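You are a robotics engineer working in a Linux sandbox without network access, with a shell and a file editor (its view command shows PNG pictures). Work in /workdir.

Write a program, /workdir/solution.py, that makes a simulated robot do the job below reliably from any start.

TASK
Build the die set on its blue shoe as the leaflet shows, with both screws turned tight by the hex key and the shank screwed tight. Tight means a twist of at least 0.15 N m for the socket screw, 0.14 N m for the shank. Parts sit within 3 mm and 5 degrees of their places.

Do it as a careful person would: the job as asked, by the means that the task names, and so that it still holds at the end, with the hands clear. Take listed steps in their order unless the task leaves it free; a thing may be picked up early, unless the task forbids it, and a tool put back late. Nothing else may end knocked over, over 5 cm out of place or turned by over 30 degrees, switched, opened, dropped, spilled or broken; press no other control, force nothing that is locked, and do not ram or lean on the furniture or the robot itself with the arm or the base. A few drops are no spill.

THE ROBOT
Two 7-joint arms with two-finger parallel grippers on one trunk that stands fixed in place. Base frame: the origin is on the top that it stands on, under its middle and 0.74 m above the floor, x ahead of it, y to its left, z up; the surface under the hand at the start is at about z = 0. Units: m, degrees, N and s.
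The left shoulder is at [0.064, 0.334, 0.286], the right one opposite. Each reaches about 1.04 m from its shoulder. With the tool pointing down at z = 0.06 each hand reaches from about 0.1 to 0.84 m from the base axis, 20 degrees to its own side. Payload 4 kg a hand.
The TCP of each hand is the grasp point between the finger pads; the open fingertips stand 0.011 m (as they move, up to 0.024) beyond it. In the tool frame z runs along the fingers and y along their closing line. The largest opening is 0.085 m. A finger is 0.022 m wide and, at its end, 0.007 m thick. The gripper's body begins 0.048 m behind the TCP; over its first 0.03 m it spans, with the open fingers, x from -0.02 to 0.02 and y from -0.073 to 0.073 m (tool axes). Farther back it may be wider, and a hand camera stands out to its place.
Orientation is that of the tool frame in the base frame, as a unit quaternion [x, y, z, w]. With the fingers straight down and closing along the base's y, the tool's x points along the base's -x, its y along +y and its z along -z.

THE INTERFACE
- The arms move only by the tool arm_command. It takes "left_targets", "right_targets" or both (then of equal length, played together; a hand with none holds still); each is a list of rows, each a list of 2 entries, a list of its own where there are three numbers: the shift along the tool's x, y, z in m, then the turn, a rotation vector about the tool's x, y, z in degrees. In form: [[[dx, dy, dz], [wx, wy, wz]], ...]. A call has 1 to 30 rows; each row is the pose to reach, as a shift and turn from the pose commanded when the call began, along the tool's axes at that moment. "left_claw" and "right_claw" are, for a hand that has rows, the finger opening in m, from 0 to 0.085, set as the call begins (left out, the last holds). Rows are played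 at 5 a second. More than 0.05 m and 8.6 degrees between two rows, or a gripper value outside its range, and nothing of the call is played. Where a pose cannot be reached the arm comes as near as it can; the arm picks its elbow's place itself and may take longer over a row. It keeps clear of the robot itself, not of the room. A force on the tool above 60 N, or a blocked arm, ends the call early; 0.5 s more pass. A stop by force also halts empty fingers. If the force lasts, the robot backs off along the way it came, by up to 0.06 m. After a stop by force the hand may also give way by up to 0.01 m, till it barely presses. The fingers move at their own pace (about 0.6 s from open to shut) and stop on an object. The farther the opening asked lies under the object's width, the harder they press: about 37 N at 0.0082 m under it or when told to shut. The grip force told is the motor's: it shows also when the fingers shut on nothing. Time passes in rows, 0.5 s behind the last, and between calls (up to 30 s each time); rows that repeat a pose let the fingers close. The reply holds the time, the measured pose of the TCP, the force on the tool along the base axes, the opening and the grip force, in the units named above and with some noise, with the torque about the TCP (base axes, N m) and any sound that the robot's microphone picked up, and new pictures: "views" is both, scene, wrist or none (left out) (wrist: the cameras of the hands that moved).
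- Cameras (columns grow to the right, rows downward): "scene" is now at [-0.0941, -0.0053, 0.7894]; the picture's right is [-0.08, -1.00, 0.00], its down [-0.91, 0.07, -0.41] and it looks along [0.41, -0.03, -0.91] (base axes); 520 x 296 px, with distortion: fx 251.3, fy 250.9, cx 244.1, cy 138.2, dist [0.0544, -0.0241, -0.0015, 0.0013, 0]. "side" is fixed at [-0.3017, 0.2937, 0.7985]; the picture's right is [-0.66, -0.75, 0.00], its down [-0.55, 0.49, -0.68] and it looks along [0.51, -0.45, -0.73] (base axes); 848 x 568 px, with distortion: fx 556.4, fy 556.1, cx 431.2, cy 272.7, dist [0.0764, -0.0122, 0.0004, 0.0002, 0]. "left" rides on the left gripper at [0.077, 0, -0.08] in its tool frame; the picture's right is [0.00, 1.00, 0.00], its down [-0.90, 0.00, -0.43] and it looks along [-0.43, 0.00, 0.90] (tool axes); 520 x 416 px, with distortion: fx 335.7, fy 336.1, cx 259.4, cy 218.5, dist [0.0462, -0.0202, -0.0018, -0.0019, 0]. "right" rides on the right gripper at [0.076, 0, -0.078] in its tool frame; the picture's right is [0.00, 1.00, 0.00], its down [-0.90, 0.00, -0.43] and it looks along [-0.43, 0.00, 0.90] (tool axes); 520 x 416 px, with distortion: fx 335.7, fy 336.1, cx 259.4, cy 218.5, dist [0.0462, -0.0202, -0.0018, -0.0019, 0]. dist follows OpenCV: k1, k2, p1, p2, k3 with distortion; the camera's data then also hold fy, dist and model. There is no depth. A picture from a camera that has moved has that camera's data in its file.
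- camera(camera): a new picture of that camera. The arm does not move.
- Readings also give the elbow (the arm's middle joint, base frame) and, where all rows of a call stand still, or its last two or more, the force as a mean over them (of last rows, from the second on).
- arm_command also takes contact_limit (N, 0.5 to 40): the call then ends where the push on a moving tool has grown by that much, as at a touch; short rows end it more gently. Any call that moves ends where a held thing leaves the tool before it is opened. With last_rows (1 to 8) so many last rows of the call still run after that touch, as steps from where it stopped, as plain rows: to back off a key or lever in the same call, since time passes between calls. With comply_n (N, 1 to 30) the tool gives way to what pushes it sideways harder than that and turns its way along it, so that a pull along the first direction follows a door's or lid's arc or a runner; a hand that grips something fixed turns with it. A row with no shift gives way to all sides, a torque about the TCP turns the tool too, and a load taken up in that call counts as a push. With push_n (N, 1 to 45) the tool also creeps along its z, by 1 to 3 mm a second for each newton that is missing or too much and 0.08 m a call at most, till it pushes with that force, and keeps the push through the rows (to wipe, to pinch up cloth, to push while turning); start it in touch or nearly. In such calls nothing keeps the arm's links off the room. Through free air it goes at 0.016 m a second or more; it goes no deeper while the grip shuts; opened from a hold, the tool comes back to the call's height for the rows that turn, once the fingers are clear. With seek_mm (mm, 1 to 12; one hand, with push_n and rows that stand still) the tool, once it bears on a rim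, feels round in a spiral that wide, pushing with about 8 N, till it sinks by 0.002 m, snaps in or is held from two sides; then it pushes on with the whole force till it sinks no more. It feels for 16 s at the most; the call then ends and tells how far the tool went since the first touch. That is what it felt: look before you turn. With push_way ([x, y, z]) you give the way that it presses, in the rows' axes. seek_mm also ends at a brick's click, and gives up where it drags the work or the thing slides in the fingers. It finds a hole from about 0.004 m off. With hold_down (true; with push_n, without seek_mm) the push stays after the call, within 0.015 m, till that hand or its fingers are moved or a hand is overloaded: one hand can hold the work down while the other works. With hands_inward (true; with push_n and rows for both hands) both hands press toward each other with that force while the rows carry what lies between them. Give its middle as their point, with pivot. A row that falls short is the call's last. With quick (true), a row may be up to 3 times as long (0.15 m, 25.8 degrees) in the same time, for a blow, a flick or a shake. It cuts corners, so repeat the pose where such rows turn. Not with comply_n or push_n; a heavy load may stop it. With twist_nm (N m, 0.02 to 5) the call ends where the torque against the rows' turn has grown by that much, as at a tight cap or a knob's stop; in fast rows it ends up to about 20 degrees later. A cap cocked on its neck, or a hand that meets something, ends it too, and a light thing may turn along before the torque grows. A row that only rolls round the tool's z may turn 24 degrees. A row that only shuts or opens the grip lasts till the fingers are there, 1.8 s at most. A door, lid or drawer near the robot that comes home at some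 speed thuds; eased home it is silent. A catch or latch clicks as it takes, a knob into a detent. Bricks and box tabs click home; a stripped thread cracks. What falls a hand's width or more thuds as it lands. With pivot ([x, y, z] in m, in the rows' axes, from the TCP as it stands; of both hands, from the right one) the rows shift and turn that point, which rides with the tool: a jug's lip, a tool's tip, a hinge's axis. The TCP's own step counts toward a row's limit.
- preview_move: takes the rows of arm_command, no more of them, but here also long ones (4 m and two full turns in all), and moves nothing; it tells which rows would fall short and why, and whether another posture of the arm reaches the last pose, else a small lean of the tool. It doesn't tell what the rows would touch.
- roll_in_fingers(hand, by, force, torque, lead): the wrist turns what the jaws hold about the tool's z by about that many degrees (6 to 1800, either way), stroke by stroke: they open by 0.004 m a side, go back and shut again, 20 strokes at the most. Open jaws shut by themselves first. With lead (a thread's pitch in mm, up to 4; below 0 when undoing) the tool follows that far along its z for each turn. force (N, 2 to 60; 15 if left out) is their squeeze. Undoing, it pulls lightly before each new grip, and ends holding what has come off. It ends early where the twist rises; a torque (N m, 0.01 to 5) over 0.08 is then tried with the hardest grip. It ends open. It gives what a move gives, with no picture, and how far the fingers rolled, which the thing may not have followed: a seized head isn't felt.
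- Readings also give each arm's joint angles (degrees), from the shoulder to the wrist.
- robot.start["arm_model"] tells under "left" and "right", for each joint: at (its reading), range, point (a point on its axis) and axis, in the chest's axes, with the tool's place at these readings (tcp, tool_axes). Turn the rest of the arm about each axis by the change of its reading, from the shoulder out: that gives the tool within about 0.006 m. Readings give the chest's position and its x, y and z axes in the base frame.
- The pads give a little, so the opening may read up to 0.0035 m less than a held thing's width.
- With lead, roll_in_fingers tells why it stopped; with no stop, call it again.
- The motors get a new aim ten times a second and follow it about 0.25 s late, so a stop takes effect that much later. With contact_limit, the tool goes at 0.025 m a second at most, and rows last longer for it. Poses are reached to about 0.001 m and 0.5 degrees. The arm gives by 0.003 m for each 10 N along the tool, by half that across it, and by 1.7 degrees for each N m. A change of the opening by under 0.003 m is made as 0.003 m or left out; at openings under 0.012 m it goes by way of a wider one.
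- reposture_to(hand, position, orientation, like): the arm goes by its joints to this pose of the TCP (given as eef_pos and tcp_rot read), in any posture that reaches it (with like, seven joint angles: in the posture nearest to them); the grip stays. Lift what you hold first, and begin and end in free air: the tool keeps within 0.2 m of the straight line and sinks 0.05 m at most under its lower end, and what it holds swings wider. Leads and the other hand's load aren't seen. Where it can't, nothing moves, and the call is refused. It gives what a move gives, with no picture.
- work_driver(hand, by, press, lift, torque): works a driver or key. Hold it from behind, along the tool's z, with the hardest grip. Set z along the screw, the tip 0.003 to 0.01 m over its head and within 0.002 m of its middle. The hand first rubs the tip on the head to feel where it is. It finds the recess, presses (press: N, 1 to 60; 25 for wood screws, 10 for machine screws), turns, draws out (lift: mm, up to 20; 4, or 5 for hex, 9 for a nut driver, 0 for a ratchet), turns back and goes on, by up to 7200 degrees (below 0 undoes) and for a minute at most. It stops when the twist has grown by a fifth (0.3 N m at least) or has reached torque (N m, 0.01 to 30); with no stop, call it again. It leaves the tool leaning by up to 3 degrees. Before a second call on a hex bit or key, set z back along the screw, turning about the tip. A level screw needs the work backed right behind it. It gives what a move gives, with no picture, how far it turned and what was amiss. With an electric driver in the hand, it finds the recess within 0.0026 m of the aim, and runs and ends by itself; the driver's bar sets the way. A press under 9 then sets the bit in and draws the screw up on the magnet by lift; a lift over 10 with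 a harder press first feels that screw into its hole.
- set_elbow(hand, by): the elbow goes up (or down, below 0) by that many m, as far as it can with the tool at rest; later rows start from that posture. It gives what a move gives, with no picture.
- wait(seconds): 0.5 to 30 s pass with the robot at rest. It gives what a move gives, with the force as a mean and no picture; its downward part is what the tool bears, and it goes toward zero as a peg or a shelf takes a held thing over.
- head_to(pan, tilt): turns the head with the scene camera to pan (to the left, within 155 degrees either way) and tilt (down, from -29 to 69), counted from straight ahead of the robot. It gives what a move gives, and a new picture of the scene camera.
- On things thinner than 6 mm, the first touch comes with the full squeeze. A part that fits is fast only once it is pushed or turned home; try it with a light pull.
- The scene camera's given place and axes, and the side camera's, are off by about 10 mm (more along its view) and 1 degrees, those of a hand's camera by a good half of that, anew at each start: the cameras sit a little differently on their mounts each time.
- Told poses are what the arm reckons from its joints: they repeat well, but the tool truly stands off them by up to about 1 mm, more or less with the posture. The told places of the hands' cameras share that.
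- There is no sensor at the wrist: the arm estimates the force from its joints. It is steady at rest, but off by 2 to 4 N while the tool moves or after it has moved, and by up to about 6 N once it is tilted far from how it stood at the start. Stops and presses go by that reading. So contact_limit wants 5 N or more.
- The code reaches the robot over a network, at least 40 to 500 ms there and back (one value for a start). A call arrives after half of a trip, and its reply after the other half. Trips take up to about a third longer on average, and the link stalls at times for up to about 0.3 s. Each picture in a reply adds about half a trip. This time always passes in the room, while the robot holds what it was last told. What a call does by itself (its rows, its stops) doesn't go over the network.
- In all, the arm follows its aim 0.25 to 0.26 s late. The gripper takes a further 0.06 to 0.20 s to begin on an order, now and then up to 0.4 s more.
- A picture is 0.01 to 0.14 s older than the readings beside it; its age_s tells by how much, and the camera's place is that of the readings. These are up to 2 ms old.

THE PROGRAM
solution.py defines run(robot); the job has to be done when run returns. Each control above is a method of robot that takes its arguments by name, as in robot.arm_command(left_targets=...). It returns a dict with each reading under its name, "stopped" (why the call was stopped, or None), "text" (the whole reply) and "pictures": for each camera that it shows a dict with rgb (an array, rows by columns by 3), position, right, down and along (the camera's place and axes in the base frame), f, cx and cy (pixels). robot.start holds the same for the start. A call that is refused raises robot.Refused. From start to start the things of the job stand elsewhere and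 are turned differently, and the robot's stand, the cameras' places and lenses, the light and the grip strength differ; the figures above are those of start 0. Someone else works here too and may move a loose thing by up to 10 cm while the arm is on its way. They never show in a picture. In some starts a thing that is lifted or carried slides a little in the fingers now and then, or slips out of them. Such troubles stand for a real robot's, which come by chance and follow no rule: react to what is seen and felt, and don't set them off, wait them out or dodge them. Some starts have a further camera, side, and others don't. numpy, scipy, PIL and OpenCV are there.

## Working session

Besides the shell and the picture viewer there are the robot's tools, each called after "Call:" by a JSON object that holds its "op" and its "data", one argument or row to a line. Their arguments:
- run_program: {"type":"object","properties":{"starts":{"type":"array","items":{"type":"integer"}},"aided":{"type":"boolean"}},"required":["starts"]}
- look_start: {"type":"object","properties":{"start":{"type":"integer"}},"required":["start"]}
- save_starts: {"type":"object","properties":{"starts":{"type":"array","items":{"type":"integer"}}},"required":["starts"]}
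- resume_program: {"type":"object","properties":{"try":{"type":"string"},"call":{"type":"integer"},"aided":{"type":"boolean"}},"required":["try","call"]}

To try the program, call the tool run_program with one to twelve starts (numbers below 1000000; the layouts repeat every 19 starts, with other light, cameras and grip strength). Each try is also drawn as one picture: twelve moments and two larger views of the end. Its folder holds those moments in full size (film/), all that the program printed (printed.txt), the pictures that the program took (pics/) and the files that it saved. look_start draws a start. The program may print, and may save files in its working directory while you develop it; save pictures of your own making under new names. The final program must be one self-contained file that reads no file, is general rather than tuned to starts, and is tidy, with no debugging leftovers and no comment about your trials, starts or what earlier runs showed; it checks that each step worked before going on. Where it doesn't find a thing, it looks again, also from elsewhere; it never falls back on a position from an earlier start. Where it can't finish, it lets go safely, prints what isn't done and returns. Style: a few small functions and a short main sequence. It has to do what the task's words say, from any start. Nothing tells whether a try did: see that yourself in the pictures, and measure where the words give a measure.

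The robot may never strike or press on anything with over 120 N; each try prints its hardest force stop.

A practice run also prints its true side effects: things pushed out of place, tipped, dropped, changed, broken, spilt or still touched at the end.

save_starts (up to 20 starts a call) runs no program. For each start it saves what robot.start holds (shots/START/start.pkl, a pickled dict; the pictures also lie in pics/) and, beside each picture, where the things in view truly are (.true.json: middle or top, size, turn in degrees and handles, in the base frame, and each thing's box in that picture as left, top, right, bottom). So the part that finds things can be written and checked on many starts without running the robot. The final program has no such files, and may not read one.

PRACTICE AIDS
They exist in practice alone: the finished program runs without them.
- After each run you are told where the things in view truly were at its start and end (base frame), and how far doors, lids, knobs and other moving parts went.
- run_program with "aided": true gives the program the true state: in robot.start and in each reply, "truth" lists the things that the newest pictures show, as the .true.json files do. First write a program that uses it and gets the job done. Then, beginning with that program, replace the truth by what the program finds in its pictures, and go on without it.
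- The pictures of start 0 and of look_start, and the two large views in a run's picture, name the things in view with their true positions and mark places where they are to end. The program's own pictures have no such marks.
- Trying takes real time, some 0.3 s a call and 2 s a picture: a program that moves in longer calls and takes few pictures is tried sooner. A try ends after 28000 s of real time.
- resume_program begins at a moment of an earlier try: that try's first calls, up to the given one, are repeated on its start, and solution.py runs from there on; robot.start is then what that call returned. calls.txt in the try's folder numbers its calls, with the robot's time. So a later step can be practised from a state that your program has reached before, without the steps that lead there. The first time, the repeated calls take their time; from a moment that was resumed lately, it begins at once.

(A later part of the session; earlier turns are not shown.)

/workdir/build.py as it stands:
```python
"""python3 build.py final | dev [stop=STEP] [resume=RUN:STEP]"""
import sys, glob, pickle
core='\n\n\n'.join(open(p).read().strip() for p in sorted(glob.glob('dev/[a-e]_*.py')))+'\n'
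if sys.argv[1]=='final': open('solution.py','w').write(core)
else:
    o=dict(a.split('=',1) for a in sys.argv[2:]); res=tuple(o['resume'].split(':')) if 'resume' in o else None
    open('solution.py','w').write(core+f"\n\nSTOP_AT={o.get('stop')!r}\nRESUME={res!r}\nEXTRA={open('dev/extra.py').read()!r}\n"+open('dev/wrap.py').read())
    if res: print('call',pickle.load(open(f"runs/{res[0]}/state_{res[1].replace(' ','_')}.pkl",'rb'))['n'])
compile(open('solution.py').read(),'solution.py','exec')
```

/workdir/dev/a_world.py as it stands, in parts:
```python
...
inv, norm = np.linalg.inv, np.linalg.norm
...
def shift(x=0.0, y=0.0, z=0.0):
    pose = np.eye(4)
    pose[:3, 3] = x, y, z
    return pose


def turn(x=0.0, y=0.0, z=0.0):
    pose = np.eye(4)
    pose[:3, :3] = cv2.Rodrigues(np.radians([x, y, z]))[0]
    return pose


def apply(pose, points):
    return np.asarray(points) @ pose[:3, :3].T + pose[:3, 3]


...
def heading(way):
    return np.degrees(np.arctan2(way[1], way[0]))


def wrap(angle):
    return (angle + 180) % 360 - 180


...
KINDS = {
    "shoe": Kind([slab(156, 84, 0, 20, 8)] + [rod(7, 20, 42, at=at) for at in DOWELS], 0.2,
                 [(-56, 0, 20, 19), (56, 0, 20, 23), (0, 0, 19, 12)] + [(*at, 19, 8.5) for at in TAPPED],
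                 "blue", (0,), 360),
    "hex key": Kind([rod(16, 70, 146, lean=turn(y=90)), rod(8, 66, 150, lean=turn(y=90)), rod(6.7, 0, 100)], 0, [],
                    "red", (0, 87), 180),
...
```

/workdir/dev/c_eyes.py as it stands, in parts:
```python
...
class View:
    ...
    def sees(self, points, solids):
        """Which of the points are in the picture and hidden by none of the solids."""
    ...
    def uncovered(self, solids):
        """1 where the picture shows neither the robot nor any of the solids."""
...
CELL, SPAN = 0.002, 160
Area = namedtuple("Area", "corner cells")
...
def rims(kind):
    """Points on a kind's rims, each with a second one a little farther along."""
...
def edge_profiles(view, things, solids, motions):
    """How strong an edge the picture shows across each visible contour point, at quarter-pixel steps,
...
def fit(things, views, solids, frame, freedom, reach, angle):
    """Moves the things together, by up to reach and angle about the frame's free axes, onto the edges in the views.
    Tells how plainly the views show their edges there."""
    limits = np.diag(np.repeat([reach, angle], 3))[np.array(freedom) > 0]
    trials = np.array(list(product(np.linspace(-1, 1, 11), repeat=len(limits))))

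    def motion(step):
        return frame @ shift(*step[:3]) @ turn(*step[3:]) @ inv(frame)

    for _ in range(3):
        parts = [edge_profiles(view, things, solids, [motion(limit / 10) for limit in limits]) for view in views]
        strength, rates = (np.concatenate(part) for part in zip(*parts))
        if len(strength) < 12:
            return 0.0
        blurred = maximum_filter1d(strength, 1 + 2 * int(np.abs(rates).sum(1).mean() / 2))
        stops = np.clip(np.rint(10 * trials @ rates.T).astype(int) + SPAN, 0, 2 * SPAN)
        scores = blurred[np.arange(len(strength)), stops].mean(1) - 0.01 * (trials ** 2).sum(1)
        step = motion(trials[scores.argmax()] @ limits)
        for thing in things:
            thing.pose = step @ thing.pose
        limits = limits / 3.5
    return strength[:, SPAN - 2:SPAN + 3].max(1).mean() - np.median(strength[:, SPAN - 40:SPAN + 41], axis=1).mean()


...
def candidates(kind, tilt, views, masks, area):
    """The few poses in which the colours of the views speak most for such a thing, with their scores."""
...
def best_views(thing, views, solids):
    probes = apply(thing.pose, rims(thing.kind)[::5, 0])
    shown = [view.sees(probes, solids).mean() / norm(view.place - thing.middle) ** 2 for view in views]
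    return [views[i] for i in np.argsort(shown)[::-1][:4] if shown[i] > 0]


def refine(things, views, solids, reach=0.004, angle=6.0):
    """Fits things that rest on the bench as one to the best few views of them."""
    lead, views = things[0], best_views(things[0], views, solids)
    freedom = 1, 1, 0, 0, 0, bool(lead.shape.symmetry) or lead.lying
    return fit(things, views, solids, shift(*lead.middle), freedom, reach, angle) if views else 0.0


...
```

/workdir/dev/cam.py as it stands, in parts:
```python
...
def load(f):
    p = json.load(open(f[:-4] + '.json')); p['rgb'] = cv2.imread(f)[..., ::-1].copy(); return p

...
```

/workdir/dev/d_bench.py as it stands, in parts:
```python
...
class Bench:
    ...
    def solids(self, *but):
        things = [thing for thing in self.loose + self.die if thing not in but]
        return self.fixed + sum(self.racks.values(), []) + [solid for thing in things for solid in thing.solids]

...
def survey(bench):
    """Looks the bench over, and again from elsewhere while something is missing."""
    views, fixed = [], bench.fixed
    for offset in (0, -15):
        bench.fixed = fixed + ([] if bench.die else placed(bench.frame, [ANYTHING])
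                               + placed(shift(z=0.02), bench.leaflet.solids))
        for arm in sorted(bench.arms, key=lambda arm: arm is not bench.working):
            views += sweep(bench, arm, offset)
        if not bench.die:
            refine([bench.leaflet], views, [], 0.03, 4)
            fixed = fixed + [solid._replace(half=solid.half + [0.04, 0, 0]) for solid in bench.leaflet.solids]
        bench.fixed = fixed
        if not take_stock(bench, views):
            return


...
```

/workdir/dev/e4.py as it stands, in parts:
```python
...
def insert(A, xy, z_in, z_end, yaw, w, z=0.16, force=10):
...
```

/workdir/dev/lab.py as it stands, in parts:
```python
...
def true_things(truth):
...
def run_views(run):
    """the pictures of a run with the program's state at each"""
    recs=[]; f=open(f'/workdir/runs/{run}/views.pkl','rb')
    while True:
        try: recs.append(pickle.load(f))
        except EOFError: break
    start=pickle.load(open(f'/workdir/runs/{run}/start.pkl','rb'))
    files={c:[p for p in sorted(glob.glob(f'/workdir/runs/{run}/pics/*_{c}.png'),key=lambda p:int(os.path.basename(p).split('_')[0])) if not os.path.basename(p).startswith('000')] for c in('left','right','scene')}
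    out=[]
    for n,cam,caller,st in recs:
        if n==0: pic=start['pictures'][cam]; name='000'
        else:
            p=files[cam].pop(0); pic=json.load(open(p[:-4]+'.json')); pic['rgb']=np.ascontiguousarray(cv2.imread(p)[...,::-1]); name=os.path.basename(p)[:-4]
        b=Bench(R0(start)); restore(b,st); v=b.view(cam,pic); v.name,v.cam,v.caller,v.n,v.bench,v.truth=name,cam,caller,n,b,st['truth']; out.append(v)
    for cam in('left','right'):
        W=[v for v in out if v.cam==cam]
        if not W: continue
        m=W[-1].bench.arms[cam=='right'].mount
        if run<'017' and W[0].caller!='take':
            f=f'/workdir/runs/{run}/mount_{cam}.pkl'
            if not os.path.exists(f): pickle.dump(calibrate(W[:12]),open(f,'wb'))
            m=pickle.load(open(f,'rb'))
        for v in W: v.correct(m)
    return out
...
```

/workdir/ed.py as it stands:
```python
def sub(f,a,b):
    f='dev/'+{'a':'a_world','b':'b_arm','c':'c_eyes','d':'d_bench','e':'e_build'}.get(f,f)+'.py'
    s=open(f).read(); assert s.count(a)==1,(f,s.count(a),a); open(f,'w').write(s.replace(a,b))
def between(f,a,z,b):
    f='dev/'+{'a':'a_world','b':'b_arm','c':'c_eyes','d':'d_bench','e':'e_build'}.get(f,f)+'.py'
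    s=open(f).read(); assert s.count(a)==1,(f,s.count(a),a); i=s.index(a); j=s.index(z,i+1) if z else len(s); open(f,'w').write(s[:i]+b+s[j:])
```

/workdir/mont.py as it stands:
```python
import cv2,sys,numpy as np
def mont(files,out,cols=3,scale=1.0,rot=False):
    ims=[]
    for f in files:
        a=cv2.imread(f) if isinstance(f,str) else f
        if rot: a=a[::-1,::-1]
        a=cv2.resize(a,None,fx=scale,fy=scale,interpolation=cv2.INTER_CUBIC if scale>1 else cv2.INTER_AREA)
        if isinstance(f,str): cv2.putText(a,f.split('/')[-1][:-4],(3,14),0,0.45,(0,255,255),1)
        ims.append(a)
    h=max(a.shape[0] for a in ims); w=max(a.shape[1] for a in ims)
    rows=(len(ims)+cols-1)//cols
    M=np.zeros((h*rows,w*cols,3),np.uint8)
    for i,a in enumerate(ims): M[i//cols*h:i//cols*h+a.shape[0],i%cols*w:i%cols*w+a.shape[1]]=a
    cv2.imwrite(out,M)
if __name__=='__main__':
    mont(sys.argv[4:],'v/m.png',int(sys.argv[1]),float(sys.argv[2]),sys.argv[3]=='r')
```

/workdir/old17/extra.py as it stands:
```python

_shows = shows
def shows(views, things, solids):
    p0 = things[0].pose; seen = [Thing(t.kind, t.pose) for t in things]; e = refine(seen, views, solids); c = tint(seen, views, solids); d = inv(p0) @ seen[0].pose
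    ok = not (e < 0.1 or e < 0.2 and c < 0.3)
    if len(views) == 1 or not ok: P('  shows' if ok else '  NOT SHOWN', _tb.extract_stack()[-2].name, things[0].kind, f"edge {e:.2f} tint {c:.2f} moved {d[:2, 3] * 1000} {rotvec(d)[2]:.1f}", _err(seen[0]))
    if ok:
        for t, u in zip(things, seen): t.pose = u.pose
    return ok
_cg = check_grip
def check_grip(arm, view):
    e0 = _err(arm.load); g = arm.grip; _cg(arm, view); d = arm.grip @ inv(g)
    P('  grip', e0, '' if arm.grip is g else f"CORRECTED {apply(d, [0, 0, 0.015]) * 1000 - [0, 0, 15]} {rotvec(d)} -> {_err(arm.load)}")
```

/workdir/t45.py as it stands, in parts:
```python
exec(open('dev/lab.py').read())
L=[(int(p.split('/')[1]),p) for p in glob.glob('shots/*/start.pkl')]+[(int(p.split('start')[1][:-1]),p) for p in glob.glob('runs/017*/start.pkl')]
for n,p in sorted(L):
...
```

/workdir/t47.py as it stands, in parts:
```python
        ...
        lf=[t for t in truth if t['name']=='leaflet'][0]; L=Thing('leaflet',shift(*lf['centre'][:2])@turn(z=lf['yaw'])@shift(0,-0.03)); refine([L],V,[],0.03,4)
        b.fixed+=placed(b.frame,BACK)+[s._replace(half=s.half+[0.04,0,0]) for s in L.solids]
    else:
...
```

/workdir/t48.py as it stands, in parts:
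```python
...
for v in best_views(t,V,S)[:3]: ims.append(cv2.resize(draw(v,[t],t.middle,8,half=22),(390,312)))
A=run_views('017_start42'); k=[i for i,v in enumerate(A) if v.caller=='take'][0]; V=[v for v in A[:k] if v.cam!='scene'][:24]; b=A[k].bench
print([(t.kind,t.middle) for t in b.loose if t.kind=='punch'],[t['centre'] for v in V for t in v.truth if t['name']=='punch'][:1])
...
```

```bash
cd /workdir; cat > t49.py <<'E'
import sys; sys.path.insert(0,'dev')
from lab import *
A=run_views('017_start42'); k=[i for i,v in enumerate(A) if v.caller=='take'][0]; V=[v for v in A[:k] if v.cam!='scene'][:24]; b=A[k].bench
S=b.solids(*[t for t in b.loose if t.kind in('punch','bush')]); area=Area(b.frame @ shift(-0.56, -0.34), (520, 295)); masks=[v.uncovered(S) for v in V]
R=[(sc*refine([t],V,S,0.004,12),sc,t) for tilt in KINDS['punch'].rests for sc,t in candidates('punch',tilt,V,masks,area)]
R.sort(key=lambda r:-r[0])
for r in R[:8]:
    t=r[2]; probes = apply(t.pose, rims(t.kind)[::5, 0])
    print(round(r[0],3),round(r[1],2),apply(inv(b.frame),t.middle),round(t.pose[2,2],2),[len(edge_profiles(v,[t],S,[np.eye(4)])[0]) for v in best_views(t,V,S)],[round(v.sees(probes,S).mean(),2) for v in best_views(t,V,S)])
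# where things are, in the shoe's frame, over all layouts; leaflet
import glob
P=[];L=[]
for n in range(100,119):
    T=[]
    for f in glob.glob(f'shots/{n}/pics/*.true.json'):
        d=json.load(open(f)); T+=d if isinstance(d,list) else d.get('things',[])
    th=true_things(T); sh=[t for t in th if t.kind=='shoe'][0]; fr=sh.pose@turn(z=0 if sh.pose[0,1]>0 else 180)
    P+=[apply(inv(fr),t.middle) for t in th]
    lf=[t for t in T if t['name']=='leaflet']
    if lf: L.append(np.r_[apply(inv(fr),lf[0]['centre']),wrap(lf[0]['yaw']-heading(fr[:,0]))])
P=np.array(P); print(P.min(0),P.max(0)); print(np.array(L))
for run in sorted(glob.glob('runs/017*')):
    st=pickle.load(open(run+'/state_die_block.pkl','rb')); lf=[t for t in pickle.load(open(run+'/start.pkl','rb'))['truth'] if t['name']=='leaflet']
    f=st['fixed'][-1][0]
    if lf: print(run,(f[:3,3]-lf[0]['centre'])@turn(z=lf[0]['yaw'])[:3,:3],wrap(heading(f[:,0])-lf[0]['yaw']),lf[0].get('size'))
E
timeout 500 python3 t49.py
```

```text
0.157 0.51 [-0.502 -0.295  0.028] 1.0 [16, 6] [np.float64(0.23), np.float64(0.08)]
0.141 0.75 [ 0.151 -0.06   0.007] 0.07 [71, 75, 74, 74] [np.float64(1.0), np.float64(1.0), np.float64(1.0), np.float64(1.0)]
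0.09 0.6 [ 0.019 -0.106  0.028] -1.0 [72, 66, 73, 74] [np.float64(1.0), np.float64(0.92), np.float64(1.0), np.float64(1.0)]
0.088 0.49 [-0.323 -0.092  0.007] 0.07 [76, 63, 52, 63] [np.float64(1.0), np.float64(1.0), np.float64(0.85), np.float64(1.0)]
0.081 0.49 [-0.323 -0.091  0.007] 0.07 [62, 75, 66, 78] [np.float64(1.0), np.float64(1.0), np.float64(0.85), np.float64(1.0)]
0.079 0.49 [-0.298 -0.059  0.007] 0.07 [62, 75, 63, 72] [np.float64(1.0), np.float64(1.0), np.float64(1.0), np.float64(1.0)]
0.078 0.49 [-0.302 -0.063  0.007] 0.07 [75, 62, 75, 75] [np.float64(1.0), np.float64(1.0), np.float64(1.0), np.float64(1.0)]
0.069 0.75 [ 0.153 -0.059  0.007] 0.07 [52, 59, 52, 52] [np.float64(0.85), np.float64(0.92), np.float64(0.85), np.float64(0.85)]
[-0.402 -0.268  0.006] [0.366 0.336 0.133]
[[ 0.016  0.306  0.133  4.   ]
 [ 0.021  0.32   0.133 -3.   ]
 [ 0.072  0.327  0.133  5.   ]
 [-0.056  0.334  0.133 -1.   ]
 [-0.09   0.311  0.133 -2.   ]
 [ 0.073  0.324  0.133 -7.   ]
 [ 0.021  0.329  0.133 -2.   ]
 [ 0.014  0.321  0.133 -1.   ]
 [ 0.013  0.32   0.133 -1.   ]
 [-0.08   0.328  0.133  3.   ]
 [ 0.043  0.302  0.133 -1.   ]
 [ 0.024  0.336  0.133 -4.   ]
 [ 0.017  0.329  0.133  3.   ]
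 [ 0.003  0.316  0.133  4.   ]
 [ 0.071  0.327  0.133 -4.   ]
 [ 0.024  0.329  0.133 -2.   ]
 [-0.055  0.322  0.133  4.   ]
 [-0.027  0.308  0.133  1.   ]]
runs/017_start31 [ 0.    -0.029 -0.001] 0.12244897959180889 [0.42, 0.193, 0.265]
runs/017_start32 [-0.001 -0.029 -0.001] 0.028571428571410706 [0.42, 0.193, 0.265]
runs/017_start33 [-0.005 -0.002 -0.001] 1.8571428571428328 [0.42, 0.193, 0.265]
runs/017_start34 [ 0.002 -0.021 -0.001] 4.877551020408134 [0.42, 0.193, 0.265]
runs/017_start35 [ 0.    -0.03  -0.001] 0.3387755102040728 [0.42, 0.193, 0.265]
runs/017_start36 [-0.    -0.03  -0.001] 0.06530612244898748 [0.42, 0.193, 0.265]
runs/017_start37 [ 0.029 -0.03  -0.001] -0.19999999999998863 [0.42, 0.193, 0.265]
runs/017_start38 [-0.    -0.029 -0.001] -0.612244897959215 [0.42, 0.193, 0.265]
runs/017_start39 [-0.001 -0.029 -0.001] -0.3142857142857167 [0.42, 0.193, 0.265]
runs/017_start40 [ 0.001 -0.029 -0.001] 0.11428571428569967 [0.42, 0.193, 0.265]
runs/017_start42 [ 0.    -0.03  -0.001] 0.03673469387754835 [0.42, 0.193, 0.265]
runs/017_start43 [ 0.    -0.029 -0.001] -0.2897959183673606 [0.42, 0.193, 0.265]
```

```bash
cd /workdir; python3 - <<'E'
from ed import *
sub('c','''    return strength[:, SPAN - 2:SPAN + 3].max(1).mean() - np.median(strength[:, SPAN - 40:SPAN + 41], axis=1).mean()
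''','''    edges = strength[:, SPAN - 2:SPAN + 3].max(1) - np.median(strength[:, SPAN - 40:SPAN + 41], axis=1)
    return edges.sum() / max(len(edges), 22 * len(views))
''')
sub('d','solid.half + [0.04, 0, 0]','solid.half + [0.04, 0.012, 0]')
E
cat > t50.py <<'E'
import sys; sys.path.insert(0,'dev')
from lab import *
P=[]
for n in range(100,119):
    T=[]
    for f in glob.glob(f'shots/{n}/pics/*.true.json'):
        d=json.load(open(f)); T+=d if isinstance(d,list) else d.get('things',[])
    th=true_things(T); sh=[t for t in th if t.kind=='shoe'][0]; fr=sh.pose@turn(z=0 if sh.pose[0,1]>0 else 180)
    Q=np.array([apply(inv(fr),t.middle) for t in th if t.kind!='leaflet']); print(n%19,Q.min(0)[:2],Q.max(0)[:2])
E
python3 t50.py; sed -i 's/\[0.04,0,0\]/[0.04,0.012,0]/' t47.py; grep -n "0.04" plan_test.py
(timeout 560 python3 t47.py 017_start31 017_start32 017_start33 017_start34 017_start35 017_start36 017_start37 017_start38 017_start39 017_start40 017_start42 017_start43 > pa.txt 2>&1 &
timeout 560 python3 t47.py 009_start19 009_start20 009_start21 009_start22 009_start23 009_start24 009_start25 009_start26 009_start27 009_start28 009_start29 009_start30 > pb.txt 2>&1 ; wait); cat pa.txt pb.txt
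```

```text
5 [-0.382 -0.226] [0.366 0.189]
6 [-0.298 -0.177] [0.271 0.158]
7 [-0.385 -0.143] [0.294 0.175]
8 [-0.263 -0.138] [0.324 0.202]
9 [-0.337 -0.097] [0.301 0.189]
10 [-0.391 -0.162] [0.271 0.163]
11 [-0.303 -0.189] [0.318 0.147]
12 [-0.367 -0.144] [0.271 0.112]
13 [-0.351 -0.217] [0.271 0.199]
14 [-0.27  -0.132] [0.358 0.118]
15 [-0.346 -0.203] [0.271 0.107]
16 [-0.353 -0.16 ] [0.288 0.149]
17 [-0.402 -0.187] [0.321 0.185]
18 [-0.357 -0.16 ] [0.277 0.171]
0 [-0.374 -0.203] [0.326 0.203]
1 [-0.305 -0.193] [0.312 0.143]
2 [-0.284 -0.204] [0.271 0.128]
3 [-0.341 -0.162] [0.271 0.163]
4 [-0.316 -0.268] [0.271 0.132]
017_start31 33s missing [] ['shank 1mm 148deg', 'screw 1mm 75deg', 'screw 1mm 88deg']
017_start32 32s missing [] ['shank 1mm 148deg', 'screw 0mm 75deg', 'screw 2mm 75deg']
017_start33 46s missing [] ['shank 0mm 148deg', 'screw 0mm 76deg', 'screw 1mm 74deg']
017_start34 51s missing [] ['shank 0mm 148deg', 'screw 1mm 75deg', 'screw 2mm 75deg']
017_start35 42s missing [] ['shank 2mm 148deg', 'screw 0mm 74deg']
017_start36 37s missing [] ['shank 0mm 148deg', 'screw 0mm 76deg']
017_start37 37s missing [] ['shank 1mm 148deg', 'screw 1mm 76deg']
017_start38 40s missing [] ['shank 0mm 148deg', 'screw 1mm 75deg', 'screw 1mm 75deg']
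017_start39 36s missing [] ['shank 0mm 148deg', 'screw 2mm 71deg', 'screw 0mm 74deg']
017_start40 39s missing [] ['shank 1mm 148deg', 'screw 0mm 75deg']
017_start42 39s missing [] ['shank 0mm 148deg', 'screw 1mm 74deg', 'screw 1mm 74deg', 'punch 1mm 86deg']
017_start43 32s missing [] ['shank 1mm 148deg', 'screw 1mm 74deg', 'screw 0mm 76deg']
009_start19 38s missing [] ['shank 1mm 148deg', 'screw 1mm 75deg', 'screw 1mm 76deg']
009_start20 33s missing [] ['shank 1mm 148deg', 'screw 1mm 75deg', 'screw 1mm 75deg']
009_start21 38s missing [] ['shank 2mm 148deg', 'screw 1mm 75deg']
009_start22 35s missing [] ['shank 1mm 148deg', 'screw 0mm 74deg', 'screw 1mm 75deg']
009_start23 36s missing [] ['shank 2mm 148deg', 'screw 1mm 73deg', 'screw 0mm 74deg', 'punch 2mm 85deg']
009_start24 37s missing [] ['shank 0mm 148deg', 'screw 1mm 74deg', 'screw 1mm 74deg']
009_start25 40s missing [] ['shank 2mm 176deg', 'screw 1mm 75deg']
009_start26 37s missing [] ['shank 1mm 148deg', 'screw 2mm 74deg']
009_start27 37s missing [] ['shank 0mm 148deg', 'screw 1mm 75deg']
009_start28 39s missing [] ['shank 0mm 148deg', 'screw 1mm 75deg', 'screw 1mm 94deg']
009_start29 36s missing [] ['shank 1mm 148deg', 'screw 1mm 75deg', 'screw 2mm 74deg']
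009_start30 40s missing [] ['shank 0mm 148deg']
```

```bash
cd /workdir; cat plan_test.py
```

```text
"""runs the whole program on a kinematic fake with true places, to check the planning"""
exec(open('dev/lab.py').read())
import fake, tools_truth, traceback
class F(fake.Fake):
    def arm_command(s,**k):
        b=s.bench
        for a in b.arms:
            if k.get(a.name+'_claw')==0 and s.want: k[a.name+'_claw']=s.want; s.want=None
        h='left' if 'left_targets' in k else 'right'
        if k.get(h+'_claw')==0 and len(b.die)==13: k[h+'_claw']=0.02
        if k.get('push_n')==PRESS and 'twist_nm' not in k: k[h+'_targets']=[[[0,0,0.016],[0,0,0]]]
        r=super().arm_command(**k)
        if 'twist_nm' in k: r['stopped']='torque'
        return r
    def roll_in_fingers(s,**k): return dict(s.r,text='rose to the torque')
    def reposture_to(s,**k): return dict(s.r)
    def head_to(s,**k): return {'pictures':s.start['pictures']}
_take=take
def take(bench,thing,plan):
    bench.robot.want=plan.grasp.width; g=plan.grasp; OUT.append(f"{thing.kind[:7]} {plan.arm.name[0]}{np.degrees(np.arcsin(g.pick[2, 0])):.0f}>{np.degrees(np.arcsin((plan.goal @ inv(g.grip))[2, 0])):.0f}"+(f'b{g.bother}' if g.bother else '')+(lambda r:f' r{r*1000:.1f}' if r<0.007 else '')(room(plan.arm,g.pick,LIFT,plan.opening,bench.obstacles(plan.arm,thing)))); return _take(bench,thing,plan)
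shows=lambda *a: True
check_grip=lambda *a: None
class FV:
    def carry(s,m): pass
_si=Bench.send_idle
def _send(s,g):
    _si(s,g); p=s.idle.pose; OUT.append('home' if len(g)==1 else f'POST {s.idle.name[0]} pitch {np.degrees(np.arcsin(p[2,0])):.0f} d {norm(p[:3,3]-apply(s.die[0].pose,UP*0.1)):.2f} slack {s.idle.slack(p):.0f}')
Bench.send_idle=_send
calibrate=lambda v: np.zeros(6)
refine0=refine
def find_leaflet(b):
    lf=[t for t in b.robot.start['truth'] if t['name']=='leaflet'][0]
    b.leaflet=Thing('leaflet',shift(*lf['centre'][:2])@turn(z=lf['yaw'])@shift(0,-0.03))
    globals()['refine']=lambda *a:0.3
    Bench.view=lambda s,c,p=None:FV()
def take_stock(b,views):
    OUT.append(f'{len(views)} views')
    if b.die: return []
    T=[Thing(k,p@turn(z=90*(abs(p[2,0])>0.5))) for k,p in pickle.load(open(f'shots/{n}/seen.pkl','rb'))] if n<12 else true_things(b.robot.start['truth']); b.die=[t for t in T if t.kind=='shoe']; b.loose=[t for t in T if t.kind not in('shoe','leaflet')]
    for t in b.loose:
        if t.kind in RACKS: b.racks[t.kind]=placed(shift(*t.pose[:2, 3]) @ turn(*rotvec(b.frame)), RACKS[t.kind])
    return []
_I=Bench.__init__; _V=Bench.view
def I(s,r): _I(s,r); r.bench=s
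Bench.__init__=I
def T(s,t):
    if sum('TROUBLE' in o for o in OUT)>1: raise KeyError
    Exception.__init__(s,t); OUT.append('TROUBLE '+str(t)+' @'+'/'.join(f'{f.name}:{f.lineno}' for f in traceback.extract_stack()[-4:-1]))
Trouble.__init__=T
for n in map(int,sys.argv[1:]):
    OUT=[]; Bench.view=_V; refine=refine0
    r=F(n); r.want=None; t0=time.time()
    try: run(r)
    except KeyError: pass
    except Exception: traceback.print_exc()
    print(n,f'{time.time()-t0:.0f}s {r.n} rows',', '.join(OUT),flush=True)
```

```bash
cd /workdir; (timeout 560 python3 plan_test.py 8 13 9 > pa.txt 2>&1 & timeout 560 python3 plan_test.py 0 5 17 > pb.txt 2>&1; wait); cat pa.txt pb.txt | cut -c1-600; python3 build.py dev
```

```text
8 22s 1968 rows 24 views, die blo r0>-0, bush r0>0, strippe l15>15b5 r4.6, screw l-20>66, screw l0>-0b5, screw l-30>56, hex key l0>0, POST r pitch 65 d 0.25 slack 23, home, thin pi l0>-0, thick p l0>-0, spring r0>-0, spring r0>-0, top pla r0>0, punch r0>-0, shank r-30>76, shank l0>0
13 17s 2001 rows 24 views, die blo r0>0, bush r0>-0, strippe r0>0, screw l0>0b5, screw l-30>56, screw l0>0b5, screw r-30>56, hex key r0>0, POST l pitch 65 d 0.20 slack 15, home, thin pi r0>0, thick p r0>0, spring r0>-0, spring l0>0, top pla l0>-0, punch l0>0, shank l-40>66, shank l0>0
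9 20s 2016 rows 24 views, die blo r0>0, bush r0>0, strippe r0>0, screw r-30>56, screw r-10>-10b5, screw r-20>66, hex key r0>0, POST l pitch 65 d 0.20 slack 13, home, thin pi l0>-0, thick p l0>-0, spring l0>0, spring r0>-0, top pla r0>-0, punch r0>0, shank r0>-0b5, shank l-40>66, shank l0>0
0 24s 2215 rows 24 views, die blo l15>15, bush r0>0, strippe r-15>-15b5, screw r-40>46, screw l0>0b35, screw l-30>56, hex key r0>0, POST l pitch 65 d 0.20 slack 22, home, thin pi l0>-0, thick p l0>-0, spring l0>0, spring l0>-0, top pla l0>0, punch l0>-0, shank l0>-0, shank r-30>76, shank r0>0
5 33s 1941 rows 24 views, die blo r15>15, bush r0>0, strippe r30>30, screw r-30>56, screw r0>0b30 r3.1, screw r-30>56, hex key r0>0, POST l pitch 65 d 0.20 slack 16, home, thin pi r0>-0, thick p r0>0, spring r0>0, spring r0>-0, top pla l0>-0, punch l0>-0, shank l0>-0, shank l-30>76, shank l0>-0
17 21s 2102 rows 24 views, die blo r0>-0, bush l0>0, strippe r0>0, screw l-20>66, screw l0>-0b25, screw l-20>66, hex key l0>0, POST r pitch 65 d 0.25 slack 16, home, thin pi l0>-0, thick p l0>-0, spring r0>-0, spring r0>-0, top pla l15>15, punch l0>-0, shank r50>-56, shank r0>-0
```

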